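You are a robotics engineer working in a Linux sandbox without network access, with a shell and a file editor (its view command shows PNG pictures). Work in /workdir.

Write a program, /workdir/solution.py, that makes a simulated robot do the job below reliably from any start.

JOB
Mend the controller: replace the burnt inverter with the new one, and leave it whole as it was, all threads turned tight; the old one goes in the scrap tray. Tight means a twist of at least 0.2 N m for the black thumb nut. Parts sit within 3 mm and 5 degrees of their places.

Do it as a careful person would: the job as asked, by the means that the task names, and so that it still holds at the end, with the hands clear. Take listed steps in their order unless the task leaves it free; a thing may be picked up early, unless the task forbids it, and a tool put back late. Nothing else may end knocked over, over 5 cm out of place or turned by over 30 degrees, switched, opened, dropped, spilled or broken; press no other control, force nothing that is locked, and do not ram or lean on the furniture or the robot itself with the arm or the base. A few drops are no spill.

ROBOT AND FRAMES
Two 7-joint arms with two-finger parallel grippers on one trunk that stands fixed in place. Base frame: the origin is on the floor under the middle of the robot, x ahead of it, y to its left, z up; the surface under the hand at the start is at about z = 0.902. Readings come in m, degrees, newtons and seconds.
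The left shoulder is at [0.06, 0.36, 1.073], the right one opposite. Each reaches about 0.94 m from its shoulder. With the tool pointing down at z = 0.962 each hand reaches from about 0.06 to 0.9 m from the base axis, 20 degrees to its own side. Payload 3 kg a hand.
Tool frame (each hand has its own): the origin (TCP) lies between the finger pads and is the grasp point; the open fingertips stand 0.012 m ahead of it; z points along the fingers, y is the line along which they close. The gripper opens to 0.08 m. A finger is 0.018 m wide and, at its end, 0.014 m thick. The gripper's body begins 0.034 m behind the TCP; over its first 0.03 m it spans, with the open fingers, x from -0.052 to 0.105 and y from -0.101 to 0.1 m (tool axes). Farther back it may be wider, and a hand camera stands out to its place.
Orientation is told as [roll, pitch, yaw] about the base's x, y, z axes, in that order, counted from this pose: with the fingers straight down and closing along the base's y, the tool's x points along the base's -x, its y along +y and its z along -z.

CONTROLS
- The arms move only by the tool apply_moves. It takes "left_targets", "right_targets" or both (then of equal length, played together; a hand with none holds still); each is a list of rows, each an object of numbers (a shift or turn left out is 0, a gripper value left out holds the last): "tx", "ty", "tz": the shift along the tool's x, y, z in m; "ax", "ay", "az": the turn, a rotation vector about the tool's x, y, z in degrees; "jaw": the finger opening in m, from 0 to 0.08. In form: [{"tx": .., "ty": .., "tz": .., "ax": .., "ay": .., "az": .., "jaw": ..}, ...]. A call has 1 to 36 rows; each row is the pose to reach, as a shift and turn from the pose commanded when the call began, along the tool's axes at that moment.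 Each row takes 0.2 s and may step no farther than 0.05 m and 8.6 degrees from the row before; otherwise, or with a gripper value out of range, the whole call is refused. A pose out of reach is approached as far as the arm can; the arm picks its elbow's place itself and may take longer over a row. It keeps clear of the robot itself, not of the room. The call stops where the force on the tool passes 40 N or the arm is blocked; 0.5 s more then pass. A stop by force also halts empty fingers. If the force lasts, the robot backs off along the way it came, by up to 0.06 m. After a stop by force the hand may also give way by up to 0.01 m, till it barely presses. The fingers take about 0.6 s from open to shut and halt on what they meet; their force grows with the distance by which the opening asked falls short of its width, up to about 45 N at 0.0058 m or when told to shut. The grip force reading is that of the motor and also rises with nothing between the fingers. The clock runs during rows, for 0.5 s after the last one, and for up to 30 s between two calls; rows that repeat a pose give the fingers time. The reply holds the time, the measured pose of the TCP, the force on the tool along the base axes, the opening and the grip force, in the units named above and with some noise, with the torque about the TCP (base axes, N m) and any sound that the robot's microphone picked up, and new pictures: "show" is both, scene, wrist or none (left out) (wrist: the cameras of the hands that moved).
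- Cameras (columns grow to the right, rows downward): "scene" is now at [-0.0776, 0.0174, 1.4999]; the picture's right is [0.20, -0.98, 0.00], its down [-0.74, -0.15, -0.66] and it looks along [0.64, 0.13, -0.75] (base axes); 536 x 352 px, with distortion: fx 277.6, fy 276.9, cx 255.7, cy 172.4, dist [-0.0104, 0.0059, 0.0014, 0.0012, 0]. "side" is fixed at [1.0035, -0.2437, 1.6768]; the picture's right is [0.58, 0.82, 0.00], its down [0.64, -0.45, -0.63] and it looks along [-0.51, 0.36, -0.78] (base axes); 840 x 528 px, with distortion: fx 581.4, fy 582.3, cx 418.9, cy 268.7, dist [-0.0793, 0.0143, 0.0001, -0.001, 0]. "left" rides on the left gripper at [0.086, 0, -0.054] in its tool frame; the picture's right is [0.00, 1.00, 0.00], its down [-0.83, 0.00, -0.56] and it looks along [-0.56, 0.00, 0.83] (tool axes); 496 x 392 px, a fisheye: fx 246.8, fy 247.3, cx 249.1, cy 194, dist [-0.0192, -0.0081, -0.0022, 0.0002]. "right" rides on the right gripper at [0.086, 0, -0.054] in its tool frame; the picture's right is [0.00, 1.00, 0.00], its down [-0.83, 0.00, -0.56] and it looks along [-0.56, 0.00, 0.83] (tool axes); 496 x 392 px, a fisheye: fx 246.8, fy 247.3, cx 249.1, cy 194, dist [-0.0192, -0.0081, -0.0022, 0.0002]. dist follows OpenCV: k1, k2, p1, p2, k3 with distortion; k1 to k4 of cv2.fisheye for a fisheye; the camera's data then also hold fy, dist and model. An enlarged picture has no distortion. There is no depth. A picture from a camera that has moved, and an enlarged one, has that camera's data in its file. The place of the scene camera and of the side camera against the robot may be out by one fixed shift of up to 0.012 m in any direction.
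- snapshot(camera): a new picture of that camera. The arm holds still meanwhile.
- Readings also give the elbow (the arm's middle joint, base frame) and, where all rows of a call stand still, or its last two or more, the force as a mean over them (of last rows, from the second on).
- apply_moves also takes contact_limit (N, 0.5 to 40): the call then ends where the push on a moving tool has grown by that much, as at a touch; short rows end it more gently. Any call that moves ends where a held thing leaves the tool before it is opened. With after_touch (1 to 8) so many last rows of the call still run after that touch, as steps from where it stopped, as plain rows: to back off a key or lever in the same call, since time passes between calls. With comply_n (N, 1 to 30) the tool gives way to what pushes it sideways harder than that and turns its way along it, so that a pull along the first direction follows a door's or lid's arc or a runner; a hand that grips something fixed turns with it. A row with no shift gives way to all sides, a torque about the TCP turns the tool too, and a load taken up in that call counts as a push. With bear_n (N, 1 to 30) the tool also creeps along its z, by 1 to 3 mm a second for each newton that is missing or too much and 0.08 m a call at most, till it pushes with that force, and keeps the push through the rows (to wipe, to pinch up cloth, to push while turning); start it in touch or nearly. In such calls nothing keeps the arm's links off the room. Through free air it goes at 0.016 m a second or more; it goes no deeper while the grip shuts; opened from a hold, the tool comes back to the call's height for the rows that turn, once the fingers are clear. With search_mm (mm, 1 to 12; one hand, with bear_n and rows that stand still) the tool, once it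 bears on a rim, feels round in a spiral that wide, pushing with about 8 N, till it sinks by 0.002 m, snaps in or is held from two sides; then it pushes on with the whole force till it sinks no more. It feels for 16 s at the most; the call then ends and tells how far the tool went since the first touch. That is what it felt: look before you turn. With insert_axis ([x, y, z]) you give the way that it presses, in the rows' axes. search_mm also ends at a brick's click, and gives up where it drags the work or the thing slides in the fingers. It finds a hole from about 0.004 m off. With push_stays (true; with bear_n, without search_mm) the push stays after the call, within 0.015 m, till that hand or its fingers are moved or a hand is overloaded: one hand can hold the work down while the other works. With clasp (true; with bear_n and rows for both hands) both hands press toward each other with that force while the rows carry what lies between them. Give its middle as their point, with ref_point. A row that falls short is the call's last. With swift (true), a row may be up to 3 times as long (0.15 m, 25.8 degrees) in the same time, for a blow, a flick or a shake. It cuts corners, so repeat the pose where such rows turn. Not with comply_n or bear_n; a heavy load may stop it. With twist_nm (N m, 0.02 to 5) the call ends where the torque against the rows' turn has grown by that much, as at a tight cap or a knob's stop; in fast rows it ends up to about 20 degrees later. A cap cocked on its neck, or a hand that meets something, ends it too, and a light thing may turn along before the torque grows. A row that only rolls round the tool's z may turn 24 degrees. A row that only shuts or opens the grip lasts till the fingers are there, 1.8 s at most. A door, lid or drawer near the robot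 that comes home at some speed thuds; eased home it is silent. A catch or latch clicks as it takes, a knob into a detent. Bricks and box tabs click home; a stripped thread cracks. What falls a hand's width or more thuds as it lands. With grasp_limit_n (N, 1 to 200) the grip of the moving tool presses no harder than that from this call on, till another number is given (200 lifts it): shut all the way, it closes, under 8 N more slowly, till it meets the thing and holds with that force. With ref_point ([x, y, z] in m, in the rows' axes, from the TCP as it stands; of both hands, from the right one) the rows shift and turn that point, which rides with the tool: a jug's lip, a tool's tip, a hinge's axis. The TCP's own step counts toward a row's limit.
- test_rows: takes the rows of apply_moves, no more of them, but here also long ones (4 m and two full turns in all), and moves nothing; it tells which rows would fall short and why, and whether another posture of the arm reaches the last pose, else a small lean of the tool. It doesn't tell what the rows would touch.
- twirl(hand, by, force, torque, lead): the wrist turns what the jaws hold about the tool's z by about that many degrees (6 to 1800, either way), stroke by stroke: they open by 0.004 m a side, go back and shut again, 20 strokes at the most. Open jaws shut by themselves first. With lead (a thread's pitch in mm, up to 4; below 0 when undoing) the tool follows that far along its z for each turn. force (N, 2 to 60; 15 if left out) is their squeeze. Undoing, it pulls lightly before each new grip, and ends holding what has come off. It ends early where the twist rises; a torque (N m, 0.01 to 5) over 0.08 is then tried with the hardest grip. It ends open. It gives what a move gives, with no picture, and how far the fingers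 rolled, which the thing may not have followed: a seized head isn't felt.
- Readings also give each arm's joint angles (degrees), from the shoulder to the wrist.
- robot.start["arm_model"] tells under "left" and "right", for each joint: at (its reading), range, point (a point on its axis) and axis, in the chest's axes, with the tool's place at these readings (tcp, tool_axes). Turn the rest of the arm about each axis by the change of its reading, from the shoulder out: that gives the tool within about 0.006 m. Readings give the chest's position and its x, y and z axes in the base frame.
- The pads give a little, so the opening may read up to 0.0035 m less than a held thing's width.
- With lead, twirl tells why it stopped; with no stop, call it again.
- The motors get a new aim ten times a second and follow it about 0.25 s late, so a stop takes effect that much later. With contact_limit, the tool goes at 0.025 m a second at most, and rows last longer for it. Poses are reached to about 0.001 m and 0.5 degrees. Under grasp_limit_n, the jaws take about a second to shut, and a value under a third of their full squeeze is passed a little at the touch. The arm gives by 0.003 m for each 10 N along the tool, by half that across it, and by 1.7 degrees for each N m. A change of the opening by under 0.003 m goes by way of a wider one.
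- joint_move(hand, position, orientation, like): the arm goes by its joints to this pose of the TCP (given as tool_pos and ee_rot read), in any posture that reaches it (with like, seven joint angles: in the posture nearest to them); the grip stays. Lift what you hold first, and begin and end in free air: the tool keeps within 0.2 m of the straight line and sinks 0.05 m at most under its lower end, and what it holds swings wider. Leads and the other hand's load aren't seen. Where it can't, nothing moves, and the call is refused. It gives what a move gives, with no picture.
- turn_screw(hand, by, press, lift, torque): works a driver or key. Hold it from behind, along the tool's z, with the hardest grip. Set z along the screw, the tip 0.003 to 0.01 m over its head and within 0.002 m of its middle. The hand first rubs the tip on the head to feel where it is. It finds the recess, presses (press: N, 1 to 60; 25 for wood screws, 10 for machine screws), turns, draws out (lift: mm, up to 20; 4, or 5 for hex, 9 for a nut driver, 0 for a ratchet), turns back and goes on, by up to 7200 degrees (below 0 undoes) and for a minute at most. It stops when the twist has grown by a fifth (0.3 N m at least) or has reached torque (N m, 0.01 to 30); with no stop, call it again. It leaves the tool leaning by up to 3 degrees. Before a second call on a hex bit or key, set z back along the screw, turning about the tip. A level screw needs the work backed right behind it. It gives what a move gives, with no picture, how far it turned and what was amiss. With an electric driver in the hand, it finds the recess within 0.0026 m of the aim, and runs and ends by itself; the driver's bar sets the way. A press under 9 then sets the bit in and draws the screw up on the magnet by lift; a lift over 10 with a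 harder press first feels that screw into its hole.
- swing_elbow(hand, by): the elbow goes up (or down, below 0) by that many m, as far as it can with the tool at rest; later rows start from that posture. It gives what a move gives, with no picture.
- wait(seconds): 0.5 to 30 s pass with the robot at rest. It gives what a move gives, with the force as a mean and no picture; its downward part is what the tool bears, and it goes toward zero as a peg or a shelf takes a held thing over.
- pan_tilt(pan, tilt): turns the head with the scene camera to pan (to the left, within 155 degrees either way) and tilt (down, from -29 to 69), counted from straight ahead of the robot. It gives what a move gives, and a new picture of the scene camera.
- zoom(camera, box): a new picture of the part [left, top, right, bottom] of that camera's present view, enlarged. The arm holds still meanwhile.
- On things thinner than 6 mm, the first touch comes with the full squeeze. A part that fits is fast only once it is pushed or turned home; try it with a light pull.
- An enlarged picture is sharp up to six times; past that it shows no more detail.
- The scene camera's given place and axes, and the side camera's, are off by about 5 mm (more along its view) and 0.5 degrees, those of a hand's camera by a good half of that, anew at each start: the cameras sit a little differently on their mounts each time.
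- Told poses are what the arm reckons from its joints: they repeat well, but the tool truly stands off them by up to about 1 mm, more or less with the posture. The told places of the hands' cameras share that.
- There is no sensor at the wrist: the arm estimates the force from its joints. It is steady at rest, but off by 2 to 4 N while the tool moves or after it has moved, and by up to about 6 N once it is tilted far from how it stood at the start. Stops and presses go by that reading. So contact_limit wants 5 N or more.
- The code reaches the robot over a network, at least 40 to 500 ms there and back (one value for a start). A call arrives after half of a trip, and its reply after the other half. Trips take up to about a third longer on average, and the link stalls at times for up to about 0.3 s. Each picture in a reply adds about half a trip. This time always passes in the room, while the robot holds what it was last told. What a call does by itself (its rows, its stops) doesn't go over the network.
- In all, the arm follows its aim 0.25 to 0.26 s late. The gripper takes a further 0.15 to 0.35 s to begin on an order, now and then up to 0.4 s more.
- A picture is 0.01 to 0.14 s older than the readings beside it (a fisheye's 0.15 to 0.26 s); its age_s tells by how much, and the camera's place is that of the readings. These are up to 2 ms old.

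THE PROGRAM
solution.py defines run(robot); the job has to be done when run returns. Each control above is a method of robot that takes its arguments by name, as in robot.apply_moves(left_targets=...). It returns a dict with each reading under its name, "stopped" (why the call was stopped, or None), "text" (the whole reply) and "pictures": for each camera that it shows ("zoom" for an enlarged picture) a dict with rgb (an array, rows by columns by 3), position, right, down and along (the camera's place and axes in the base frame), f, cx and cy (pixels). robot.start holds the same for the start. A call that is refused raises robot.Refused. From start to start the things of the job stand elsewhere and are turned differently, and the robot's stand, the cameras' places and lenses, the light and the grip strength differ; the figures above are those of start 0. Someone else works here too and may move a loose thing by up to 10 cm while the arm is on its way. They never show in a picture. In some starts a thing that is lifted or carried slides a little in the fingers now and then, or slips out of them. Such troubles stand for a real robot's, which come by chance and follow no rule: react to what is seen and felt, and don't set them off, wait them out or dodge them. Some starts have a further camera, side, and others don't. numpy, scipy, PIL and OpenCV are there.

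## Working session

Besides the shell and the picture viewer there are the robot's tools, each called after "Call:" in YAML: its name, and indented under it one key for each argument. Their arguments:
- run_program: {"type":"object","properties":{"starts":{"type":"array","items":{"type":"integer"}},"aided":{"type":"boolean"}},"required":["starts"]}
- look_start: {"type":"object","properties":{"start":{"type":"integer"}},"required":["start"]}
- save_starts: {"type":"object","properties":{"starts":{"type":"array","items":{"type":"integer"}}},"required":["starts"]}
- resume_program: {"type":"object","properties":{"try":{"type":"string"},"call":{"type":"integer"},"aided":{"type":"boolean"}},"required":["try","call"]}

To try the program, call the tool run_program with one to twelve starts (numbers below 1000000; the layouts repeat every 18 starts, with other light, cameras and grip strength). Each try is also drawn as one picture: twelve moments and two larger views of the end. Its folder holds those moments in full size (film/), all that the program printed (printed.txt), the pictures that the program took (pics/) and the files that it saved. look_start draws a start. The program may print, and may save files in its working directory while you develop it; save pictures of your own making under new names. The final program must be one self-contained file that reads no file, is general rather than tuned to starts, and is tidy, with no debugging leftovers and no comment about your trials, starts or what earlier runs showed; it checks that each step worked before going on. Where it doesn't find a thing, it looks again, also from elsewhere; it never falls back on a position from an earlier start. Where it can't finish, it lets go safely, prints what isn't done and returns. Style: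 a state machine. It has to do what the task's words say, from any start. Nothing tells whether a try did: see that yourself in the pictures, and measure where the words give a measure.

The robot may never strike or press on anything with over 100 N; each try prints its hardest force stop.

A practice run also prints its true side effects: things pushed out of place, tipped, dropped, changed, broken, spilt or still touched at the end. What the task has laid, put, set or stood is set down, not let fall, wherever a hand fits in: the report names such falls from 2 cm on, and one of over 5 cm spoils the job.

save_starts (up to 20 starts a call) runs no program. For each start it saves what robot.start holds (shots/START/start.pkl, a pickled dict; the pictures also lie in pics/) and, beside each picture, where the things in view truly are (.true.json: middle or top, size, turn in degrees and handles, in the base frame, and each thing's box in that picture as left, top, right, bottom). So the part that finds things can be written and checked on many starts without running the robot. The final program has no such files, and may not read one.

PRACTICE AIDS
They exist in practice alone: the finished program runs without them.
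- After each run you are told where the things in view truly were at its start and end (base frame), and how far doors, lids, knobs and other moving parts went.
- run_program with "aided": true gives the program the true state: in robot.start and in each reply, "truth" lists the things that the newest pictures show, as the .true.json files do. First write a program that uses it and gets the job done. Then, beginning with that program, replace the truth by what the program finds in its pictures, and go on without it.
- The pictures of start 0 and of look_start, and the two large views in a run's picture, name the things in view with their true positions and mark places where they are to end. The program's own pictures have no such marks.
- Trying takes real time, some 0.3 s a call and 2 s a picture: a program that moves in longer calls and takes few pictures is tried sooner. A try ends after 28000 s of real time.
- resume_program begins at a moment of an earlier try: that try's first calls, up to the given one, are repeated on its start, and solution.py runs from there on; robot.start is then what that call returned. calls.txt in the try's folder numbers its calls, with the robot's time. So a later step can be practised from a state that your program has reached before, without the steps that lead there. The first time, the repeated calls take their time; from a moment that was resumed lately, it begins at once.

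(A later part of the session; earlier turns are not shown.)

```bash
cd /workdir && cat src/a_geom.py src/b1_shape.py src/c1_see.py
```

```text
"""Replaces the burnt inverter of the motor controller.

The job is a state machine (class Job). Things are found in the hand cameras' pictures by
fitting simple solid models; hand poses are chosen by reach and by clearance.
Lengths are in metres, angles in degrees, and poses are 4 x 4 matrices.
"""
import collections
import contextlib
import enum
import functools
import itertools

import cv2
import numpy as np
from scipy import ndimage
from scipy.spatial import distance
from scipy.spatial.transform import Rotation

MM = 0.001
UP = np.array([0.0, 0.0, 1.0])


class Trouble(Exception):
    """A step did not work; the state machine looks again and retries."""


# ---------------------------------------------------------------- geometry

def pose(at=(0, 0, 0), turn=(0, 0, 0)):
    """Pose from a position and a rotation vector."""
    result = np.eye(4)
    result[:3, :3] = cv2.Rodrigues(np.radians(np.asarray(turn, float)))[0]
    result[:3, 3] = at
    return result


def level(at, yaw):
    return pose(at, (0, 0, yaw))


def inverse(frame):
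    result = np.eye(4)
    result[:3, :3] = frame[:3, :3].T
    result[:3, 3] = -frame[:3, 3] @ frame[:3, :3]
    return result


def place(frame, points):
    return np.asarray(points, float) @ frame[:3, :3].T + frame[:3, 3]


def shifted(frame, by):
    result = frame.copy()
    result[:3, 3] += by
    return result


def turn_of(frame):
    return Rotation.from_matrix(frame[:3, :3]).as_rotvec(degrees=True)


def heading(vector):
    return np.degrees(np.arctan2(vector[1], vector[0]))


def wrap(angle, period=360):
    return (angle + period / 2) % period - period / 2


def length(vector):
    return np.linalg.norm(vector, axis=-1)


def unit(vector):
    return vector / max(length(vector), 1e-9)


def apart(one, other):
    """Level distance between two poses."""
    return length(one[:2, 3] - other[:2, 3])


def angle_between(one, other):
    return np.degrees(np.arccos(np.clip((np.sum(one[:3, :3] * other[:3, :3]) - 1) / 2, -1, 1)))


HALF_TURN = pose(turn=(0, 0, 180))
FINGERS_DOWN = pose(turn=(0, 180, 0))


def tool_pose(at, yaw, lean=0):
    """Fingers down, camera looking toward yaw; a positive lean raises the camera's side."""
    return level(at, yaw) @ pose(turn=(0, lean, 0)) @ FINGERS_DOWN


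def tilt_and_yaw(frame):
    """Splits a turn into a yaw followed by a tilt about a level axis."""
    axis = np.cross(UP, frame[:3, 2])
    tilt = unit(axis) * np.degrees(np.arctan2(length(axis), frame[2, 2]))
    return tilt, heading((pose(turn=-tilt) @ frame)[:3, 0])


# ---------------------------------------------------------------- solid models

class Prism:
    """A convex upright prism, given in millimetres."""

    def __init__(self, outline, low, high, colour=None, edges=True, smooth=False):
        outline, low, high = np.array(outline) * MM, low * MM, high * MM
        self.colour = colour
        rings = [np.column_stack([outline, np.full(len(outline), z)]) for z in (low, high)]
        self.corners = np.vstack(rings)
        sides = np.cross(np.roll(rings[0], -1, axis=0) - rings[0], UP)
        self.normals = np.vstack([sides / length(sides)[:, None], UP, -UP])
        self.offsets = (self.normals @ self.corners.T).max(axis=1, keepdims=True)
        self.lines = loop(rings[0]) + loop(rings[1]) + ([] if smooth else list(zip(*rings))) if edges else []
        ends = zip(self.corners.min(axis=0), self.corners.max(axis=0))
        grid = np.array(list(itertools.product(
            *(np.linspace(a, b, int((b - a) / (5 * MM)) + 3) for a, b in ends))))
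        depth = self.distance(grid)
        self.skin = np.vstack([*np.linspace(*rings, int((high - low) / (10 * MM)) + 2),
                               grid[(depth < 1e-6) & (depth > -2 * MM)]])

    def distance(self, points):
        return (self.normals @ points.T - self.offsets).max(axis=0)

    def hides(self, eye, points, grown):
        room = self.offsets + grown - self.normals @ eye[:, None]
        rate = self.normals @ (points - eye).T + 1e-12
        enter = np.where(rate < 0, room / rate, 0).max(axis=0)
        leave = np.where(rate > 0, room / rate, np.inf).min(axis=0)
        return (0 < enter) & (enter < np.minimum(leave, 1))


def loop(points):
    return list(zip(points, np.roll(points, -1, axis=0)))


def oblong(size_x, size_y, x=0, y=0):
    return np.array([(1, 1), (-1, 1), (-1, -1), (1, -1)]) * (size_x / 2, size_y / 2) + (x, y)


def disc(diameter, x=0, sides=16):
    angles = 2 * np.pi * np.arange(sides) / sides
    return diameter / 2 * np.column_stack([np.cos(angles), np.sin(angles)]) + (x, 0)


def drawn(outline, z):
    """The lines of an outline that is painted on, or cut into, a level face."""
    return loop(np.column_stack([outline, np.full(len(outline), z)]) * MM)


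class Shape:
    """Prisms, and points spread along their edges and along further lines."""

    def __init__(self, prisms, lines=(), spacing=2):
        self.prisms = prisms
        self.corners = np.vstack([prism.corners for prism in prisms])
        self.skin = np.vstack([prism.skin for prism in prisms])
        points, tangents = [], []
        for start, end in itertools.chain(lines, *(prism.lines for prism in prisms)):
            count = max(1, round(length(end - start) / (spacing * MM)))
            points += [start + (end - start) * (step + 0.5) / count for step in range(count)]
            tangents += [(end - start) / length(end - start)] * count
        self.points, self.tangents = np.array(points), np.array(tangents)

    def distance(self, frame, points):
        points = place(inverse(frame), points)
        return np.min([prism.distance(points) for prism in self.prisms], axis=0)

    def clears(self, frame, points, gap):
        corners = place(frame, self.corners)
        for axis, (low, high) in enumerate(zip(corners.min(axis=0) - gap, corners.max(axis=0) + gap)):
            points = points.compress((points[:, axis] > low) & (points[:, axis] < high), axis=0)
        return not len(points) or self.distance(frame, points).min() >= gap

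    def hang(self, frame):
        """How far the lowest corner lies under the origin."""
        return -(self.corners @ frame[2, :3]).min()

    def bottom(self, frame):
        return frame[2, 3] - self.hang(frame)

    def hides(self, frame, eye, points, grown, but=None):
        eye, points = place(inverse(frame), eye), place(inverse(frame), points)
        return np.any([prism.hides(eye, points, grown) & (prism is not but) for prism in self.prisms], axis=0)


def skins(solids):
    return np.vstack([np.zeros((0, 3))] + [place(frame, shape.skin) for shape, frame in solids])


# ---------------------------------------------------------------- pictures

DOUBTFUL, PLAIN = 0.28, 0.5      # degrees of likeness between a model and the pictures


def camera_frame(picture):
    frame = np.eye(4)
    frame[:3] = np.column_stack([picture[key] for key in ("right", "down", "along", "position")])
    return frame


class View:
    """A picture, its camera, the mat's colour in it, and the (shape, pose) pairs in the way."""

    def __init__(self, picture, frame, blockers=(), mat=None):
        self.frame, self.eye, self.blockers, self.mat = frame, frame[:3, 3], blockers, mat
        self.rgb = np.float32(picture["rgb"])
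        self.size = np.array(self.rgb.shape[1::-1])
        self.focal = np.array([picture["f"], picture.get("fy", picture["f"])])
        self.centre = np.array([picture["cx"], picture["cy"]])
        self.fisheye = picture["dist"] if picture.get("model") == "fisheye" else None
        smooth = cv2.GaussianBlur(np.sqrt(self.rgb + 4), (0, 0), 1.4 if self.fisheye is None else 0.7)
        self.slopes = [cv2.Sobel(smooth, cv2.CV_32F, *order) for order in ((1, 0), (0, 1))]

    def colours(self):
        """A mask for each colour. Colours are judged against the mat's, which takes out the cast."""
        smooth = cv2.GaussianBlur(self.rgb, (0, 0), 2 if self.fisheye is None else 0.8)
        red, green, blue = np.log((smooth + 4) / (self.mat + 4)).transpose(2, 0, 1)
        red, blue = red - green, blue - green
        masks = {"mat": (np.hypot(red, blue) < 0.16) & (red - blue < 0.12) & (abs(green + 0.2) < 0.65),
                 "black": (np.hypot(red - 0.15, blue + 0.08) < 0.14) & (red - blue > 0.1) & (green < 0.1),
                 "blue": (blue > 0.16) & (red < 0.1),
                 "red": (red > 0.55) & (blue > -0.35),
                 "green": (red < -0.15) & (blue < -0.2),
                 "brown": (red > 0.28) & (blue < -0.35 * red)}
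        return {name: np.float32(mask) for name, mask in masks.items()}

    def coloured(self, colour, points):
        return sample(self.colours[colour], self.project(points))

    def project(self, points):
        """Pixels of points; those outside the lens' field land far off the picture."""
        local = place(inverse(self.frame), points)
        aside = length(local[..., :2]) + 1e-12
        angle = np.arctan2(aside, local[..., 2])
        if self.fisheye is None:
            radius = np.tan(angle)
        else:
            radius = angle * np.polyval([*self.fisheye[::-1], 1], angle ** 2)
        radius = np.where(angle < 1.05, radius, 10)
        return local[..., :2] * (radius / aside)[..., None] * self.focal + self.centre

    def shows(self, points, margin=-0.3 * MM):
        pixels = self.project(points)
        shown = ((pixels > 2) & (pixels < self.size - 3)).all(axis=-1)
        for shape, frame in self.blockers:
            shown[shown] = ~shape.hides(frame, self.eye, points[shown], margin)
        return shown

    def edges(self, shape, frame):
        """The shape's edge points in sight, but for those on grazed faces, and the edges' normals."""
        points = place(frame, shape.points)
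        keep = self.shows(points)
        across = np.linalg.svd([frame[:3, 3] - self.eye])[2][1:] * 0.16 * length(frame[:3, 3] - self.eye)
        for aside in (*across, *-across):
            keep[keep] = ~shape.hides(frame, self.eye + aside, points[keep], -0.15 * MM)
        along = self.project(place(frame, shape.points + MM * shape.tangents)) - self.project(points)
        normals = along[:, ::-1] * (1, -1) / (length(along)[:, None] + 1e-9)
        return shape.points[keep], normals[keep]

    def edge_profiles(self, pixels, normals, reach):
        """Strength (0 to 1) of the edges that cross each normal, pixel by pixel."""
        spots = pixels[:, None] + np.arange(-reach, reach + 1)[:, None] * normals[:, None]
        slope_x, slope_y = (sample(slope, spots) for slope in self.slopes)
        x, y = normals.T[:, :, None, None]
        across, along = length(slope_x * x + slope_y * y), length(slope_x * y - slope_y * x)
        peak = across >= ndimage.maximum_filter1d(across, 3, axis=1)
        strength = np.maximum(across - 1.5 * along - 0.15, 0) * peak
        return strength / (strength + 0.6)


def sample(image, pixels):
    if pixels.ndim == 2:
        return sample(image, pixels[None])[0]
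    return cv2.remap(image, np.float32(pixels), None, cv2.INTER_LINEAR)


def nudged(frame, change):
    """Shifts and turns a pose about its own origin, along the base's axes."""
    result = pose(turn=change[3:]) @ frame
    result[:3, 3] = frame[:3, 3] + change[:3]
    return result


class EdgeProbe:
    """A shape's edge points in one view, and how well the picture supports them when offset."""

    def __init__(self, shape, frame, view, spread):
        points, self.normals = view.edges(shape, frame)
        self.view, self.pixels, self.count = view, view.project(place(frame, points)), len(points)
        moved = [view.project(place(nudged(frame, change), points)) for change in np.diag(spread) / 100]
        self.rates = 100 * ((moved - self.pixels) * self.normals).sum(axis=-1)
        self.table = None

    def tabulate(self, basis):
        sway = np.minimum(length((basis @ self.rates).T), 80)
        width = max(1.0, np.median(sway) / 6)
        peaks = self.view.edge_profiles(self.pixels, self.normals, int(2.5 * sway.max() + 3 * width))
        bell = -0.5 * (np.arange(-int(3 * width), int(3 * width) + 1) / width) ** 2
        self.table = np.exp(ndimage.grey_dilation(np.log(peaks + 1e-4), structure=bell[None]))

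    def support(self, changes):
        span = self.table.shape[1]
        spot = np.clip(np.float32(changes @ self.rates) + span // 2, 0, span - 1.01)
        index, part = spot.astype(int) + np.arange(self.count) * span, spot % 1
        return (self.table.take(index) * (1 - part) + self.table.take(index + 1) * part).sum(axis=-1)


def fit_edges(shape, guess, views, spread, stages=(1, 0.25, 0.08, 0.025)):
    """The pose near a guess where the shape's edges match the pictures, and the share that do.

    The spread tells how far off the guess may be: three shifts in mm, three turns in degrees.
    Each stage is a random search, narrower than the last in what the pictures can tell apart.
    """
    spread = np.multiply(spread, [MM, MM, MM, 1, 1, 1])
    dice = np.random.default_rng(0)
    found, match = np.zeros(6), 0.0
    for stage in stages:
        probes = [EdgeProbe(shape, nudged(guess, found * spread), view, spread) for view in views]
        probes = [probe for probe in probes if probe.count > 15]
        if not probes:
            return guess, 0.0
        count = sum(probe.count for probe in probes)
        rates = np.hstack([probe.rates / np.mean(length(probe.rates.T)) for probe in probes])
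        effects, ways = np.linalg.eigh(rates @ rates.T / count)
        basis = (ways * stage / np.sqrt(np.maximum(effects, stage ** 2))).T * (spread > 0)
        for probe in probes:
            probe.tabulate(basis)
        best = np.zeros((1, 6))
        for scatter in (1, 0.5, 0.3, 0.15, 0.08):
            parents = best[dice.integers(len(best), size=500)]
            tries = np.vstack([best, parents + scatter * dice.normal(size=parents.shape) @ basis])
            shares = sum(probe.support(tries) for probe in probes) / count
            order = np.argsort(0.004 * length(found + tries) ** 2 - shares)
            best, match = tries[order[:25]], shares[order[0]]
        found = found + best[0]
        match *= min(1.0, count / (0.15 * len(shape.points)))       # a glimpse proves little
    return nudged(guess, found * spread), match


def likeness(kind, frame, match, views):
    """The share of matching edges, less if the parts in sight lack their colours."""
    shares = [0.5] * 10
    for view, prism in itertools.product(views, kind.prisms):
        points = place(frame, 0.85 * prism.skin + 0.15 * prism.corners.mean(axis=0))
        points = points[view.shows(points) & ~kind.hides(frame, view.eye, points, 0.8 * MM, but=prism)]
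        if prism.colour and len(points):
            shares.extend(view.coloured(prism.colour, points))
    return match * min(1.0, 0.2 + 1.6 * np.mean(shares))


def around(frame, radius):
    """A pose, and six more on a level ring round it."""
    return [frame] + [shifted(frame, (*offset, 0)) for offset in disc(2 * radius, sides=6)]


def best_fit(kind, guesses, views, spread):
    """The best pose that any of the guesses leads to, and its likeness."""
    def ranked(starts, **effort):
        fits = [fit_edges(kind, start, views, spread, **effort) for start in starts]
        fits = [(frame, likeness(kind, frame, match, views)) for frame, match in fits]
        return sorted(fits, key=lambda fit: -fit[1])

    if len(guesses) > 4:
        guesses = [frame for frame, _ in ranked(guesses, stages=(1, 0.25))[:4]]
    return ranked(guesses)[0]


def label_patch(view, module):
    """The lettering on a module's top, seen square on."""
    x, y = np.mgrid[-5:5:51j, -16.5:16.5:166j]
    points = place(module, np.dstack([x, y, np.full_like(x, 21)]) * MM)
    return sample(view.rgb, view.project(points)).mean(axis=-1)


def reads_same_way(patch, other):
    same, opposite = (cv2.matchTemplate(patch, np.ascontiguousarray(turned[8:-8, 6:-6]), cv2.TM_CCOEFF_NORMED).max()
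                      for turned in (other, other[::-1, ::-1]))
    return same >= opposite
```

```bash
cd /workdir && cat src/c2_bench.py src/e_work.py
```

```text
# ---------------------------------------------------------------- the bench

class Thing:
    """A thing lies loose or sits in a seat of its carrier. While held or lost, it has no known pose."""

    def __init__(self, name, kind, carrier=None, seat=None):
        self.name, self.kind, self.carrier, self.seat = name, kind, carrier, seat
        self.seated, self.loose_pose, self.last_poses = seat is not None, None, []

    @property
    def known(self):
        return self.carrier.known if self.seated else self.loose_pose is not None

    @property
    def home(self):
        return self.carrier.pose @ self.seat

    @property
    def pose(self):
        if not self.known:
            raise Trouble(f"the {self.name} is not to be seen")
        return self.home if self.seated else self.loose_pose

    @pose.setter
    def pose(self, frame):
        if self.seated:
            self.carrier.pose = frame @ inverse(self.seat)
        else:
            self.loose_pose = frame

    def forget(self):
        if self.known:
            self.last_poses = [self.pose]
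            (self.carrier if self.seated else self).loose_pose = None

    @property
    def at(self):
        return self.pose[:3, 3]

    def resting(self, rest, on, yaw):
        return level(on, yaw) @ self.seat if self.seated else self.kind.resting(rest, on, yaw)

    def unseat(self):
        self.loose_pose, self.seated = self.pose, False


class Bench:
    """What is known of the bench: where the things are, where it is bare, and other clutter."""

    HEIGHT = 0.902
    CELL = 5 * MM

    def __init__(self, things):
        self.things = things
        x, y = np.mgrid[0.35:1.1:self.CELL, -0.6:0.6:self.CELL]
        self.grid = np.dstack([x, y, np.full_like(x, self.HEIGHT)])
        self.bare = self.top = np.zeros(x.shape, bool)
        self.clutter, self.failed_grasps = np.zeros((0, 3)), []

    def solids(self, but=()):
        return [(thing.kind, thing.pose) for thing in self.things if thing.known and thing not in but]

    def look_up(self, layer, points):
        cells = np.rint((points - self.grid[0, 0])[..., :2] / self.CELL).astype(int)
        return layer[tuple(np.moveaxis(np.clip(cells, 0, np.subtract(layer.shape, 1)), -1, 0))]

    def mat_colour(self, view):
        """The commonest colour of the surface under a camera."""
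        under = self.grid[length((self.grid - view.eye - view.frame[:3, 2] * 0.4)[..., :2]) < 0.2]
        colours = sample(view.rgb, view.project(under[view.shows(under, 5 * MM)]))
        tint = np.log(colours[:, 2] + 4) - np.log(colours[:, 0] + 4)
        low, high = np.percentile(tint, (45, 75))
        return np.median(colours[(tint >= low) & (tint <= high)], axis=0)

    def chart(self, views):
        """Maps the bare mat. Clutter is what stands before no mat and is no known thing."""
        shown = [view.shows(self.grid, 4 * MM) for view in views]
        mats = [seen & (sample(cv2.erode(view.colours["mat"], np.ones((3, 3))), view.project(self.grid)) > 0.5)
                for view, seen in zip(views, shown)]
        patches, _ = ndimage.label(ndimage.binary_opening(np.any(mats, axis=0), iterations=2))
        top = np.zeros(patches.shape, np.uint8)
        if patches.any():
            largest = np.argwhere(patches == np.bincount(patches[patches > 0]).argmax())
            cv2.fillConvexPoly(top, cv2.convexHull(np.int32(largest[:, ::-1])), 1)
        self.top = top > 0
        self.bare = self.top & (ndimage.uniform_filter(np.float32(np.any(mats, axis=0)), 3) > 0.7)
        odd = []
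        for view, seen, mat in zip(views, shown, mats):
            cells = seen & ~mat & ndimage.binary_erosion(self.top, iterations=3)
            for kind, frame in self.solids():
                cells[cells] = ~kind.hides(frame, view.eye, self.grid[cells], 10 * MM)
            odd.append(ndimage.binary_opening(cells, np.ones((2, 2))))
        clutter = []
        for rise in np.arange(5, 90, 10) * MM:
            points = self.grid[self.top] + UP * rise
            behind = [view.eye + (points - view.eye) / (1 - rise / (view.eye[2] - self.HEIGHT)) for view in views]
            empty = np.any([self.look_up(*pair) for pair in zip(mats, behind)], axis=0)
            votes, sights = (np.sum([self.look_up(*pair) for pair in zip(layers, behind)], axis=0)
                             for layers in (odd, shown))
            clutter.append(points[~empty & (votes > np.maximum(sights / 2, 1))])
        self.clutter = np.vstack(clutter)

    def relief(self, but=()):
        """The grid's points, raised onto the known things."""
        points = self.grid.copy()
        for kind, frame in self.solids(but):
            skin = place(frame, kind.skin)
            cells = self.look_up(np.arange(self.top.size).reshape(self.top.shape), skin)
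            np.maximum.at(points.reshape(-1, 3)[:, 2], cells, skin[:, 2])
        return points

    def sightings(self, thing, views, count):
        """The likeliest points for a thing to lie on, judged by patches of its colour and size."""
        ground = self.relief(but=[thing])
        points = ground + thing.resting(np.eye(4), 0 * UP, 0)[:3, 3] * 0.7
        size = 0.45 * thing.kind.radius / self.CELL
        votes, sights = 0, 0
        for view in views:
            seen = view.shows(points, 4 * MM) & self.top
            for kind, frame in self.solids(but=[thing]):
                seen[seen] = ~kind.hides(frame, view.eye, points[seen], 0)
            votes, sights = votes + seen * view.coloured(thing.kind.colour, points), sights + seen
        share = votes / np.maximum(sights, 2)
        merit = ndimage.gaussian_filter(share, size) - ndimage.gaussian_filter(share, 2.5 * size)
        peaks = (merit == ndimage.maximum_filter(merit, int(2 * size) + 3)) & (merit > 0.03) & self.top
        return ground[peaks][np.argsort(-merit[peaks])[:count]]

    def admits(self, thing, frame):
        """Whether a thing could be at a pose without being inside another."""
        core = place(frame, 0.7 * thing.kind.skin)
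        return all(np.mean(kind.distance(other, core) < 0) < 0.25 for kind, other in self.solids(but=[thing]))

    def failures_near(self, tool):
        return sum(apart(tool, failed) < 15 * MM and angle_between(tool, failed) < 20 for failed in self.failed_grasps)

    def obstacles(self, but=()):
        return np.vstack([self.clutter, skins(self.solids(but))])

    def free_places(self, thing, rests, arms, near, shun=(), spacing=0.0):
        """Yields, spot by spot and the best first, the poses in which a thing could be set down."""
        free = self.bare & (self.relief(but=[thing])[..., 2] <= self.HEIGHT)
        room, inland = (ndimage.distance_transform_edt(np.pad(layer, 1))[1:-1, 1:-1] * self.CELL
                        for layer in (free, self.top))
        away = np.min([np.ones(room.shape)] + [length((self.grid - point)[..., :2]) for point in shun], axis=0)
        reach = np.min([length((self.grid - arm.shoulder)[..., :2]) for arm in arms], axis=0)
        wants = ((8, 0.055 - room), (4, 0.09 - inland), (5, 0.09 + thing.kind.radius - away), (5, reach - 0.66))
        cost = length((self.grid - near)[..., :2]) + sum(weight * np.maximum(0, lack) for weight, lack in wants)
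        usable = ((reach < 0.8) & (room > 12 * MM + abs(thing.kind.corners).max(axis=0).min()))[::2, ::2]
        turns = [thing.kind.resting(rest, 0 * UP, yaw) for rest in rests for yaw in range(0, 360, 30)]
        outlines = np.array([place(turn, thing.kind.skin[::3]) for turn in turns])
        offered = np.zeros((0, 3))
        for margin, berth in np.array([(22, 50), (12, 55), (12, 0)]) * MM:
            space = np.minimum(room, away - berth)
            for spot in self.grid[::2, ::2][usable][np.argsort(cost[::2, ::2][usable])]:
                gaps = self.look_up(space, outlines + spot).min(axis=1)
                if gaps.max() >= margin and (length(offered - spot) >= spacing).all():
                    offered = np.vstack([offered, spot])
                    yield [shifted(turn, spot) for turn, gap in zip(turns, gaps) if gap >= margin]


# ---------------------------------------------------------------- finding and moving things

Plan = collections.namedtuple("Plan", "cost arm grip goal")


def opening_for(grip):
    return min(0.08, grip.width + PLAY)


def joined(starts, ends):
    """The easiest of the end plans whose arm and grip a start plan shares, or None."""
    costs = {(plan.arm, id(plan.grip)): plan.cost for plan in starts}
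    plans = [plan._replace(cost=plan.cost + costs[key]) for plan in ends if (key := (plan.arm, id(plan.grip))) in costs]
    return min(plans, key=lambda plan: plan.cost, default=None)


class Planner:
    """Chooses the arm and the grip with which one thing gets from pose to pose."""

    def __init__(self, bench, thing, choices):
        self.bench, self.thing, self.choices = bench, thing, list(choices)
        self.obstacles = bench.obstacles(but=[thing])

    def strain(self, arm, grip, frame):
        tool = frame @ grip.frame
        return arm.strain(tool, tool[2, 3] - self.thing.kind.bottom(frame)) + 2 * self.bench.failures_near(tool)

    def has_room(self, plan):
        return plan.arm.has_room(plan.goal @ plan.grip.frame, opening_for(plan.grip), self.obstacles)

    def holds(self, frame, arriving=False):
        """The ways to take the thing from a pose, or to leave it there, the easiest first."""
        plans = [Plan(grip.cost + self.strain(arm, grip, goal), arm, grip, goal) for arm, grip in self.choices
                 if (goal := frame @ grip.askew if arriving else frame)[2, :3] @ grip.frame[:3, 2] < -0.4]
        return sorted((plan for plan in plans if plan.cost < np.inf and self.has_room(plan)),
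                      key=lambda plan: plan.cost)

    def carry(self, holds, goals):
        """The easiest of the holds that also works at one of the goals, or None."""
        plans = [Plan(cost + self.strain(arm, grip, goal) + angle_between(start, goal) / 300, arm, grip, goal)
                 for cost, arm, grip, start in holds for goal in goals]
        plans = sorted((plan for plan in plans if plan.cost < np.inf), key=lambda plan: plan.cost)
        return next(filter(self.has_room, plans), None)

    def detour(self, holds, goals):
        """A plan that sets the thing down on the shortest way to a grip that suits a goal, or None."""
        kind, near = self.thing.kind, np.array([0.6, self.thing.at[1] / 2, 0])
        last_holds = [plan for goal in goals[:4] for plan in self.holds(goal)]
        for rests, regrips in ((kind.rests[:1], 1), (kind.rests, 3)):
            places = self.bench.free_places(self.thing, rests, {plan.arm for plan in holds}, near, spacing=0.06)
            stops = [stop for poses in itertools.islice(places, 6) for stop in poses]
            holds_at = functools.cache(lambda index, arriving: self.holds(stops[index], arriving))
            onward = last_holds
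            for _ in range(regrips):
                onward = [plan._replace(cost=plan.cost + way_on.cost) for index in range(len(stops))
                          if (way_on := joined(holds_at(index, False), onward)) for plan in holds_at(index, True)]
                if plan := joined(holds, onward):
                    return plan
        return self.aside(holds, kind.rests, near)

    def aside(self, holds, rests, near, shun=()):
        """A plan that sets the thing down on a bare spot, or None."""
        holds = [plan for plan in holds if any((rest @ plan.grip.frame)[2, 2] < -0.45 for rest in rests)][:24]
        places = self.bench.free_places(self.thing, rests, {plan.arm for plan in holds}, near, shun)
        return next(filter(None, (self.carry(holds, poses) for poses in places)), None) if holds else None


class Worker:
    """Looks for things, takes them and sets them down."""

    LOOKOUTS = [((0.76, 0.21, 0.30), -125, 15), ((0.56, 0.26, 0.32), -80, 10),      # for the left hand
                ((0.70, 0.17, 0.22), -90, 5), ((0.58, 0.20, 0.22), -10, 25), ((0.80, 0.20, 0.22), -170, 30)]

    def __init__(self, robot, things):
        link = Link(robot)
        self.arms = [Arm(link, "left"), Arm(link, "right")]
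        self.bench = Bench(things)
        self.lettering = None

    def other(self, arm):
        return self.arms[arm is self.arms[0]]

    def handiest(self, at):
        return min(self.arms, key=lambda arm: length(at - arm.shoulder))

    def survey(self, needed, also=()):
        """Charts the bench from above, and finds the things anew, from more places if need be."""
        views, missing = [], [*needed, *also]
        for lookouts in (self.LOOKOUTS[:2], self.LOOKOUTS[2:]):
            if set(missing) & set(needed):
                views += [self.look_down(arm, *lookout) for lookout in lookouts for arm in self.arms]
                missing = [thing for thing in missing if not self.confirm(thing)]
                self.bench.chart(views)
                missing = [thing for thing in missing if not self.find(thing, views)]
                for arm in self.arms:
                    arm.park()
        self.bench.chart(views)

    def look_down(self, arm, at, yaw, lean):
        if arm.width < 0.075:
            arm.jaws(0.08)
        arm.travel(tool_pose(np.multiply(at, (1, arm.side, 1)) + UP * Bench.HEIGHT, arm.side * yaw, lean))
        arm.calibrate()
        view = arm.snapshot()
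        arm.mat = view.mat = self.bench.mat_colour(view)
        return view

    def confirm(self, thing):
        """Looks whether a thing is where it was last known, or back on its seat."""
        thing.forget()
        may_be_home = thing.seat is not None and thing.carrier.known
        for guess in thing.last_poses + ([thing.home] if may_be_home else []):
            if self.refit(thing, guess, self.inspect(thing, guess[:3, 3]), 5):
                return True
        return False

    def find(self, thing, views):
        """Looks for a thing all over the bench. Its ends look alike, so the lesser turn is assumed."""
        best, most = None, DOUBTFUL
        for spot in self.bench.sightings(thing, views, 8):
            close = self.inspect(thing, thing.resting(np.eye(4), spot, 0)[:3, 3])
            for rest in thing.kind.rests:
                guesses = [thing.resting(rest, spot, yaw) for yaw in range(0, 180, 20)]
                frame, alike = self.fit(thing, guesses, close, 8)
                if alike > most:
                    best, most = frame, alike
            if most > PLAIN:
                break
        if best is not None:
            last = thing.last_poses[0] if thing.last_poses else best
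            thing.pose = min(best, best @ HALF_TURN, key=functools.partial(angle_between, last))
        return best is not None

    def inspect(self, thing, centre):
        """Close views of a spot where a thing may be; none if no arm gets there."""
        arm = self.handiest(centre)
        tool = arm.viewpoint(centre, thing.kind.radius)
        if arm.strain(tool) == np.inf:
            return []
        self.other(arm).park()
        return self.close_views(arm, tool, centre, thing.kind.radius + 25 * MM, [thing])

    def fit(self, thing, guesses, views, doubt):
        """The thing's best pose within some mm of a guess, and its likeness. A loose part may lean."""
        kind = thing.kind
        swing = np.degrees(MM / kind.radius)
        frame, alike = best_fit(kind, guesses, views, (doubt, doubt, 2, 0, 0, min(12, doubt * swing)))
        dice = np.random.default_rng(0)
        while kind.grips and not thing.seated:
            scatter = [0.08 * kind.radius] * 3 + [8 + 6 * swing] * 2 + [swing]
            changes = dice.normal(0, scatter, (30 if 0.1 < alike < PLAIN else 0, 6))
            tilted, more_alike = best_fit(kind, [nudged(frame, change) for change in (STILL, *changes)], views,
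                                          (3, 3, 5, 3 + 2 * swing, 3 + 2 * swing, 2 * swing))
            if more_alike <= 1.2 * alike:
                break
            frame, alike = tilted, more_alike
        sunk = max(0.0, Bench.HEIGHT - 1.5 * MM + kind.hang(frame) - frame[2, 3])
        return shifted(frame, UP * sunk), alike * (1 - sunk / (7 * MM)) * self.bench.admits(thing, frame)

    def refit(self, thing, guess, views, doubt):
        """Takes the thing's pose from the views and gives its likeness, or 0 if it is not near the guess."""
        frame, alike = self.fit(thing, around(guess, 2.5 * doubt * MM), views, doubt)
        if alike < thing.kind.likeness:
            return 0.0
        thing.pose = frame
        return alike

    def close_views(self, arm, tool, centre, radius, but):
        """Views of a ball from two places; the hand ends above the given pose."""
        hover = arm.raised(tool, arm.hang(tool) + 10 * MM)
        other = self.other(arm)
        asides = [shifted(hover, level((0, 0, 0), way)[:3, :3] @ (0.07, 0, 0.02)) for way in range(0, 360, 30)]
        asides.sort(key=lambda aside: length(((aside @ arm.mount)[:3, 3] - centre)[:2]))
        asides = (aside for aside in asides
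                  if arm.strain(aside) < np.inf and arm.gap_to(other, aside) > Arm.GAP + 0.02
                  and arm.has_room(aside, arm.width, self.bench.obstacles(), other.solids(other.pose)))
        views = []
        for stop in (*itertools.islice(asides, 1), hover):
            arm.travel(stop)
            views += arm.zoom(centre, radius, self.bench.solids(but))
        return views

    def locate(self, arm, thing, tool):
        """Measures a thing's pose closely, twice if in doubt; the hand ends above the given pose."""
        for _ in range(2):
            views = self.close_views(arm, tool, thing.at, thing.kind.radius + 10 * MM, [thing])
            alike = self.refit(thing, thing.pose, views, 3)
            if not alike:
                raise Trouble(f"the {thing.name} is not where it was")
            if alike > PLAIN:
                break
        if thing.kind is MODULE and not thing.seated and thing.pose[2, 2] > 0.7:
            if not reads_same_way(label_patch(views[0], thing.pose), self.lettering):
                thing.pose = thing.pose @ HALF_TURN
        return views

    def reach_round(self, arm, tool, opening):
        """Brings the open fingers from above to a grasp pose."""
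        if abs(arm.width - opening) > 3 * MM:
            arm.jaws(opening)
        before = tool @ pose((0, 0, -20 * MM))
        arm.travel(before)
        arm.lower(before, tool)
        arm.settle(tool)

    def grasp(self, arm, thing, grip):
        tool = thing.pose @ grip.frame
        try:
            self.reach_round(arm, tool, opening_for(grip))
            arm.seize(thing, grip)
        except Trouble:
            self.bench.failed_grasps.append(tool)
            raise

    def planner(self, thing):
        return Planner(self.bench, thing, itertools.product(self.arms, thing.kind.grips))

    def plan_take(self, thing, arms, goals, shun):
        """A plan for one of these arms, and whether it leads straight to a goal."""
        planner = self.planner(thing)
        holds = [plan for plan in planner.holds(thing.pose) if plan.arm in arms]
        plan = planner.carry(holds, goals) if goals else planner.aside(holds, thing.kind.rests[:1], thing.at, shun)
        return (plan, True) if plan else (planner.detour(holds, goals) if holds else None, False)

    def take(self, thing, goals=(), shun=()):
        """Grips a thing in a way that suits one of the goals, or a bare spot; gives the arm and the goal.

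        Where no grip suits both ends, the thing is set down and gripped anew on the way.
        """
        for _ in range(8):
            plan, _ = self.plan_take(thing, self.arms, goals, shun)
            if not plan:
                self.make_room(thing)
                continue
            arm = plan.arm
            self.other(arm).park()
            self.locate(arm, thing, thing.pose @ plan.grip.frame)
            plan, direct = self.plan_take(thing, [arm], goals, shun)
            if plan:
                self.grasp(arm, thing, plan.grip)
                if direct:
                    return arm, plan.goal
                self.set_down(arm, plan.goal)
                thing.pose = plan.goal @ inverse(plan.grip.askew)
        raise Trouble(f"the {thing.name} cannot be gripped as it must be")

    def make_room(self, thing):
        """The chart makes clutter taller than it is, so a hand that finds no room may feel its way lower."""
        near = length((self.bench.clutter - thing.at)[:, :2]) < 0.15
        self.bench.clutter[near, 2] -= 6 * MM

    def set_down(self, arm, goal):
        arm.travel(goal @ inverse(arm.load_pose))
        arm.measure_load(arm.load.kind.likeness)
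        tool = goal @ inverse(arm.load_pose)
        arm.lower(shifted(tool, UP * 7 * MM))
        arm.move(shifted(tool, -UP * 4 * MM), step=MM, touch=5)
        arm.let_go()

    def relocate(self, thing, goals=(), shun=()):
        arm, goal = self.take(thing, goals, shun)
        self.set_down(arm, goal)
        self.locate(arm, thing, arm.pose)

    def put_aside(self, arm, shun=()):
        """Sets the load down on a bare spot, upright if the grip allows."""
        thing, frame = arm.load, arm.pose @ arm.load_pose
        holds = [Plan(0, arm, Grip(inverse(arm.load_pose), arm.width), frame)]
        planner = Planner(self.bench, thing, [])
        near = frame[:3, 3] + 0.15 * (arm.shoulder - frame[:3, 3])
        plan = (planner.aside(holds, thing.kind.rests[:1], near, shun)
                or planner.aside(holds, thing.kind.rests, near, shun))
        if not plan:
            raise Trouble(f"there is no room to set the {thing.name} down")
        self.set_down(arm, plan.goal)
        self.locate(arm, thing, arm.pose)
```

```bash
cd /workdir && cat src/d_arm.py
```

```text
# ---------------------------------------------------------------- the arms

FULL_GRIP = 200
PLAY = 13 * MM      # the fingers come and go this much wider than the thing
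STILL = np.zeros(6)


def row(step, **jaw):
    return dict(zip(("tx", "ty", "tz", "ax", "ay", "az"), map(float, step)), **jaw)


def rolls(start, end):
    """Angles, a row apart, for a roll about the tool's axis."""
    return np.linspace(start, end, int(np.ceil(abs(end - start) / 24)) + 1)[1:]


class Link:
    """The robot, with its latest readings."""

    def __init__(self, robot):
        self.robot, self.readings = robot, dict(robot.start)

    def call(self, control, **arguments):
        try:
            reply = getattr(self.robot, control)(**arguments)
        except self.robot.Refused as refusal:
            raise Trouble(f"{control} was refused: {refusal}") from refusal
        self.readings.update(reply)
        return reply


class Arm:
    UPPER, FORE = 0.327, 0.393      # from the elbow to the shoulder and to the wrist
    CRANK = np.radians(12)          # the forearm's axis passes outside the elbow
    STRETCH = 0.705        # shoulder to wrist, with the elbow still a little bent
    WRIST_BACK = 0.207     # the wrist lies this far behind the TCP ...
    WRIST_ASIDE = 0.088    # ... and this far off the tool's axis
    GAP = 0.19             # the least distance between the two arms' skeletons
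    ROLL = 150             # usable roll to each side of the last joint's middle
    GIVE = np.array([0.15, 0.15, 0.3]) * MM             # for each newton, along the tool's axes
    FREE_AIR = Bench.HEIGHT + (STUD_TOP + 14) * MM      # hands and loads travel above this

    def __init__(self, link, name):
        self.link, self.name = link, name
        self.side = 1 if name == "left" else -1
        model, picture = link.readings["arm_model"][name], link.readings["pictures"][name]
        self.shoulder = np.add(link.readings["chest position"], model["point"][0])
        self.roll_middle = np.mean(model["range"][6])
        self.parking = tool_pose((0.48, self.side * 0.36, Bench.HEIGHT + 0.32), -45 * self.side)
        self.lens = View(picture, inverse(self.pose) @ camera_frame(picture))
        self.mount, self.mount_match, self.mat = self.lens.frame, 0.0, None
        self.load = self.load_pose = self.load_width = None

    # readings

    def read(self, what):
        return np.array(self.link.readings[f"{self.name}_{what}"], float)

    @property
    def pose(self):
        turn = Rotation.from_euler("xyz", self.read("ee_rot"), degrees=True)
        return pose(self.read("tool_pos"), turn.as_rotvec(degrees=True)) @ FINGERS_DOWN

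    @property
    def width(self):
        return float(self.read("width"))

    def solids(self, tool):
        """The hand and its load with the tool at a pose."""
        load = [(self.load.kind, tool @ self.load_pose)] if self.load else []
        return [(hand_shape(round(self.width / MM)), tool), *load]

    def force(self):
        """The mean force at rest."""
        self.link.call("wait", seconds=0.8)
        return self.read("wrist_force")

    def twist(self, roll, sink=0.0):
        """Rolls the tool a little and reads the torque about the vertical."""
        self.play([row((0, 0, sink, 0, 0, roll))])
        return self.read("moment")[2]

    # reach

    def hub(self, tool):
        """From the shoulder to where the wrist joins the tool's axis."""
        return tool[:3, 3] - self.WRIST_BACK * tool[:3, 2] - self.shoulder

    def stretch(self, tool):
        hub = self.hub(tool)
        along = hub @ tool[:3, 2]
        return np.hypot(length(hub - along * tool[:3, 2]) - self.WRIST_ASIDE, along)

    def forearm(self, tool):
        """Where the forearm ends and where it points, with the elbow up."""
        hub, axis = self.hub(tool), tool[:3, 2]
        way = unit(hub * (1, 1, 0)) - 0.2 * UP
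        for _ in range(2):
            wrist = hub - self.WRIST_ASIDE * unit(way - (way @ axis) * axis)
            span, line = length(wrist), unit(wrist)
            cosine = (span ** 2 + self.FORE ** 2 - self.UPPER ** 2) / (2 * span * self.FORE)
            bend = self.CRANK + np.arccos(min(1, cosine))
            way = np.cos(bend) * line - np.sin(bend) * unit(UP - line[2] * line)
        return self.shoulder + wrist, way

    def skeleton(self, tool):
        """Points along the middle of the forearm and the wrist."""
        (wrist, way), hub = self.forearm(tool), self.shoulder + self.hub(tool)
        return np.vstack([np.linspace(wrist - self.FORE * way, wrist, 9), np.linspace(wrist, hub, 3),
                          np.linspace(hub - 0.04 * tool[:3, 2], hub + 0.06 * tool[:3, 2], 3)])

    def gap_to(self, other, tool):
        return distance.cdist(self.skeleton(tool), other.skeleton(other.pose)).min()

    def has_room(self, tool, opening, obstacles, beside=()):
        """Whether the hand and the forearm clear the bench, the obstacles, and the other hand's solids."""
        hand, (wrist, way) = hand_shape(round(opening / MM)), self.forearm(tool)
        inward, forearm = self.side * unit(np.cross(tool[:3, 2], way)), pose(wrist)
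        forearm[:3, :3] = np.column_stack([way, np.cross(inward, way), inward])
        return (all(shape.bottom(frame) >= Bench.HEIGHT + gap / 3 and shape.clears(frame, obstacles, gap)
                    for shape, frame, gap in ((hand, tool, 3 * MM), (FOREARM, forearm, 12 * MM)))
                and (not beside or hand.clears(tool, skins(beside), 12 * MM)))

    def roll(self, tool):
        """The tool's roll from the middle of its range, counted like a yaw."""
        return wrap(heading(-self.forearm(tool)[1] @ tool[:3, :3]) - self.side * self.roll_middle)

    def middle_yaw(self, at):
        return heading(at - self.shoulder) + self.side * self.roll_middle

    def viewpoint(self, centre, radius):
        """The easiest pose that has a ball straight ahead of the fingers."""
        tools = [tool_pose(centre, yaw, lean) @ pose((0, 0, -0.11 - radius))
                 for lean in both_ways(0, 15, 30, 45) for yaw in range(0, 360, 30)]
        return min(tools, key=self.strain)

    def raised(self, tool, hang=0.0):
        """The pose straight above, where the hand and a load hanging so far under the TCP are free."""
        hang = max(hang, hand_shape(80).hang(tool))
        return shifted(tool, UP * max(0.0, self.FREE_AIR + hang - tool[2, 3]))

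    def strain(self, tool, hang=0.0):
        """How awkward a pose is, together with the lift from it; infinite if it is out of reach."""
        lean = np.degrees(np.arccos(np.clip(-tool[2, 2], -1, 1)))
        if lean > 65 or not 0.33 < (stretch := self.stretch(self.raised(tool, hang))) < self.STRETCH:
            return np.inf
        roll, straight = abs(self.roll(tool)), self.forearm(tool)[1] @ tool[:3, 2]
        if roll > self.ROLL or straight > 0.93:
            return np.inf
        return lean / 40 + 15 * max(0.0, stretch - 0.65) + 0.6 * (roll / self.ROLL) ** 4 + 2 * max(0.0, straight - 0.7)

    # moves

    def play(self, rows, **options):
        """Plays rows and tells whether they ended at a touch."""
        stopped = self.link.call("apply_moves", **{f"{self.name}_targets": rows}, **options)["stopped"]
        if self.load and self.width < self.load_width - 6 * MM:
            name, self.load = self.load.name, None
            raise Trouble(f"the {name} slipped out of the fingers")
        if stopped and "contact_limit" not in options:
            raise Trouble(stopped)
        return bool(stopped)

    def jaws(self, width, force=FULL_GRIP):
        self.play([row(STILL, jaw=float(min(width, 0.08)))], grasp_limit_n=force)

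    def path(self, goals, step):
        """Poses, a row apart, through the goals; the roll goes the way that the joint allows."""
        start = self.pose
        roll = self.side * (self.read("joint angles")[6] - self.roll_middle)
        for goal in goals:
            (tilt0, yaw0), (tilt1, yaw1) = (tilt_and_yaw(end @ FINGERS_DOWN) for end in (start, goal))
            sweep = self.roll(goal) - roll + heading(self.hub(goal)) - heading(self.hub(start))
            sweep += wrap(yaw1 - yaw0 - sweep)
            if abs(wrap(sweep)) < 20 and apart(start, goal) < 0.03:
                sweep = wrap(sweep)
            else:
                roll = self.roll(goal)
            shift = goal[:3, 3] - start[:3, 3]
            count = int(max(length(shift) / step, np.hypot(sweep, length(tilt1 - tilt0)) / 6.5)) + 1
            for part in np.arange(1, count + 1) / count:
                yield (pose(start[:3, 3] + part * shift, tilt0 + part * (tilt1 - tilt0))
                       @ tool_pose((0, 0, 0), yaw0 + part * sweep))
            start = goal

    def move(self, *goals, step=0.03, touch=None):
        """Moves through the goals. With touch (N), tells whether the tool met something."""
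        options = {"contact_limit": touch} if touch else {}
        todo = [*self.path(goals, step), goals[-1], goals[-1]]
        while todo:
            origin, rows = inverse(self.pose), []
            while todo and len(rows) < 36 and angle_between(self.pose, todo[0]) < 175:
                change = origin @ todo.pop(0)
                rows.append(row([*change[:3, 3], *turn_of(change)]))
            if self.play(rows, **options):
                return True
        return False

    def settle(self, goal, within=0.4 * MM):
        for _ in range(3):
            if length((self.pose - goal)[:3, 3]) > within or angle_between(self.pose, goal) > 0.5:
                self.move(goal)

    def hang(self, tool):
        return tool[2, 3] - self.load.kind.bottom(tool @ self.load_pose) if self.load else 0.0

    def rise(self):
        goal = self.raised(self.pose, self.hang(self.pose))
        if goal[2, 3] - self.pose[2, 3] > 3 * MM:
            self.move(goal, step=0.012)

    def travel(self, tool):
        """Goes through the free air to the pose above this one."""
        self.rise()
        self.lift_elbow()
        goal = self.raised(tool, self.hang(tool))
        way = [self.raised(between, self.hang(between)) for between in self.path([goal], 0.028)]
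        self.move(*way)
        if length((self.pose - goal)[:3, 3]) > 6 * MM or angle_between(self.pose, goal) > 4:
            raise Trouble(f"the {self.name} arm falls short of its goal")

    def lower(self, *goals):
        if self.move(*goals, step=5 * MM, touch=7):
            raise Trouble(f"the {self.name} hand met something on its way down")

    def push_down(self, goal, within, newtons):
        """Pushes the load down to nearly a goal, rubbing it in a small circle where it catches."""
        for radius in (0.7 * MM, 1.3 * MM, None):
            self.move(shifted(goal, -UP * (2 * MM + newtons * self.GIVE[2])), step=1.5 * MM, touch=newtons)
            height = self.pose[2, 3] - goal[2, 3]
            if height < within or not radius:
                return height < within
            circle = around(shifted(goal, UP * (height - 1.5 * MM)), radius)
            self.move(*circle, *circle[1::-1], step=0.5 * MM)

    def press(self, newtons, unloaded):
        """Bears straight down on what the fingers hold; gives the shift that this took."""
        total = np.zeros(3)
        for _ in range(3):
            missing = newtons * UP - (self.force() - unloaded)
            if length(missing) < 3.5 or length(total) > 10 * MM:
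                break
            shift = -self.GIVE * (missing @ self.pose[:3, :3])
            self.play([row([*shift * part, 0, 0, 0]) for part in (0.33, 0.67, 1)])
            total += self.pose[:3, :3] @ shift
        return total

    def ease_off(self, shift):
        self.play([row([*-shift @ self.pose[:3, :3] * part, 0, 0, 0]) for part in (0.5, 1)])

    def seize(self, thing, grip):
        self.jaws(0)
        if abs(self.width + MM - grip.width) > 3 * MM:
            raise Trouble(f"the fingers did not close on the {thing.name}")
        self.load, self.load_pose, self.load_width = thing, inverse(grip.frame), self.width
        thing.unseat()
        thing.forget()

    def let_go(self, jostle=False):
        """Opens in two stages, so that the load settles between the fingers, and draws them out.

        Jostled between the fingers, a load drops off a ledge that it has caught on.
        """
        if self.load:
            self.load.pose, self.load = self.pose @ self.load_pose, None
        width = self.width
        self.jaws(width + (4 if jostle else 3.3) * MM)
        if jostle:
            self.play([row((0, 5 * MM * np.sin(phase), 0, 0, 0, 0)) for phase in np.linspace(0, 2 * np.pi, 25)])
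        self.jaws(width + PLAY)
        back = self.pose @ pose((0, 0, -20 * MM))
        self.move(back, self.raised(back), step=0.012)

    def lift_elbow(self):
        """Long rolls make the elbow sink to the side; the plans count on it being up."""
        sideways = unit(np.cross(self.forearm(self.pose)[0] - self.shoulder, UP))
        if abs((self.read("elbow") - self.shoulder) @ sideways) > 0.06:
            with contextlib.suppress(Trouble):
                self.link.call("swing_elbow", hand=self.name, by=0.2)

    def park(self):
        """Goes out of the other arm's way."""
        if apart(self.pose, self.parking) > 0.01:
            self.rise()
            self.move(self.parking, step=0.045)

    # the hand's camera

    def snapshot(self):
        picture = self.link.call("snapshot", camera=self.name)["pictures"][self.name]
        return View(picture, self.pose @ self.mount, self.solids(self.pose), self.mat)

    def enlarged(self, centre, radius):
        """An enlarged picture of a ball given in tool axes, or None if it is out of the picture."""
        pixel, size = self.lens.project(centre), self.lens.size
        if not self.lens.shows(centre):
            return None
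        half = np.clip(self.lens.focal[0] * radius / length(centre - self.lens.eye), 35, 150)
        pixel = np.clip(pixel, half, size - half)
        box = [int(side) for side in (*pixel - half, *pixel + half)]
        return self.link.call("zoom", camera=self.name, box=box)["pictures"]["zoom"]

    def zoom(self, centre, radius, blockers):
        """A list with an enlarged view of a ball, empty if that is out of the picture."""
        picture = self.enlarged(place(inverse(self.pose), centre), radius)
        blockers = self.solids(self.pose) + blockers
        return [View(picture, self.pose @ self.mount, blockers, self.mat)] if picture else []

    def calibrate(self):
        """Finds how the camera sits on the hand from where it sees the open fingertips."""
        if self.mount_match > 0.65:
            return
        tips = [np.array([0, side * (self.width / 2 + 7 * MM), 0]) for side in (1, -1)]
        views = [View(self.enlarged(tip, 20 * MM), self.lens.frame) for tip in tips]
        error, match = fit_edges(finger_shape(self.width), np.eye(4), views, (2.8, 2.8, 2.8, 0.12, 0.12, 0.12))
        if match > self.mount_match:
            self.mount, self.mount_match = inverse(error) @ self.lens.frame, match

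    def measure_load(self, least_likeness):
        """Finds how the load sits in the fingers now; tells whether it was seen that well."""
        kind = self.load.kind
        picture = self.enlarged(np.array([max(0.0, kind.radius - 0.05), 0, 9 * MM]), kind.radius + 8 * MM)
        views = [View(picture, self.mount, self.solids(np.eye(4))[:1], self.mat)]
        swing, sight = np.degrees(MM / kind.radius), unit((self.load_pose - self.mount)[:3, 3])
        end_on = abs(sight @ self.load_pose[:3, 2]) > 0.96       # seen so, a small swing cannot be measured
        spread = (2, 0.4, 2, 0.5, 0.3 if end_on else 1.5 * swing, 8 if kind is NUT else 0.5)
        small = [(0, 0, 0), (0, 5, 0), (4, 2, 0), (-4, 2, 0)] + ([] if end_on else [(0, 2, 5), (0, 2, -5)])
        large = itertools.product(both_ways(0, 5, 10), (0, 5, 10, 15), both_ways(0, 7))
        frame, alike = self.load_pose, 0.0
        for slides in (small, large):
            guesses = [pose((x * MM, 0, z * MM), (0, turn * swing, 0)) @ self.load_pose for x, z, turn in slides]
            if alike < PLAIN and (fit := best_fit(kind, guesses, views, spread))[1] > 1.15 * alike:
                frame, alike = fit
        if alike >= least_likeness:
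            self.load_pose = frame
        return alike >= least_likeness
```

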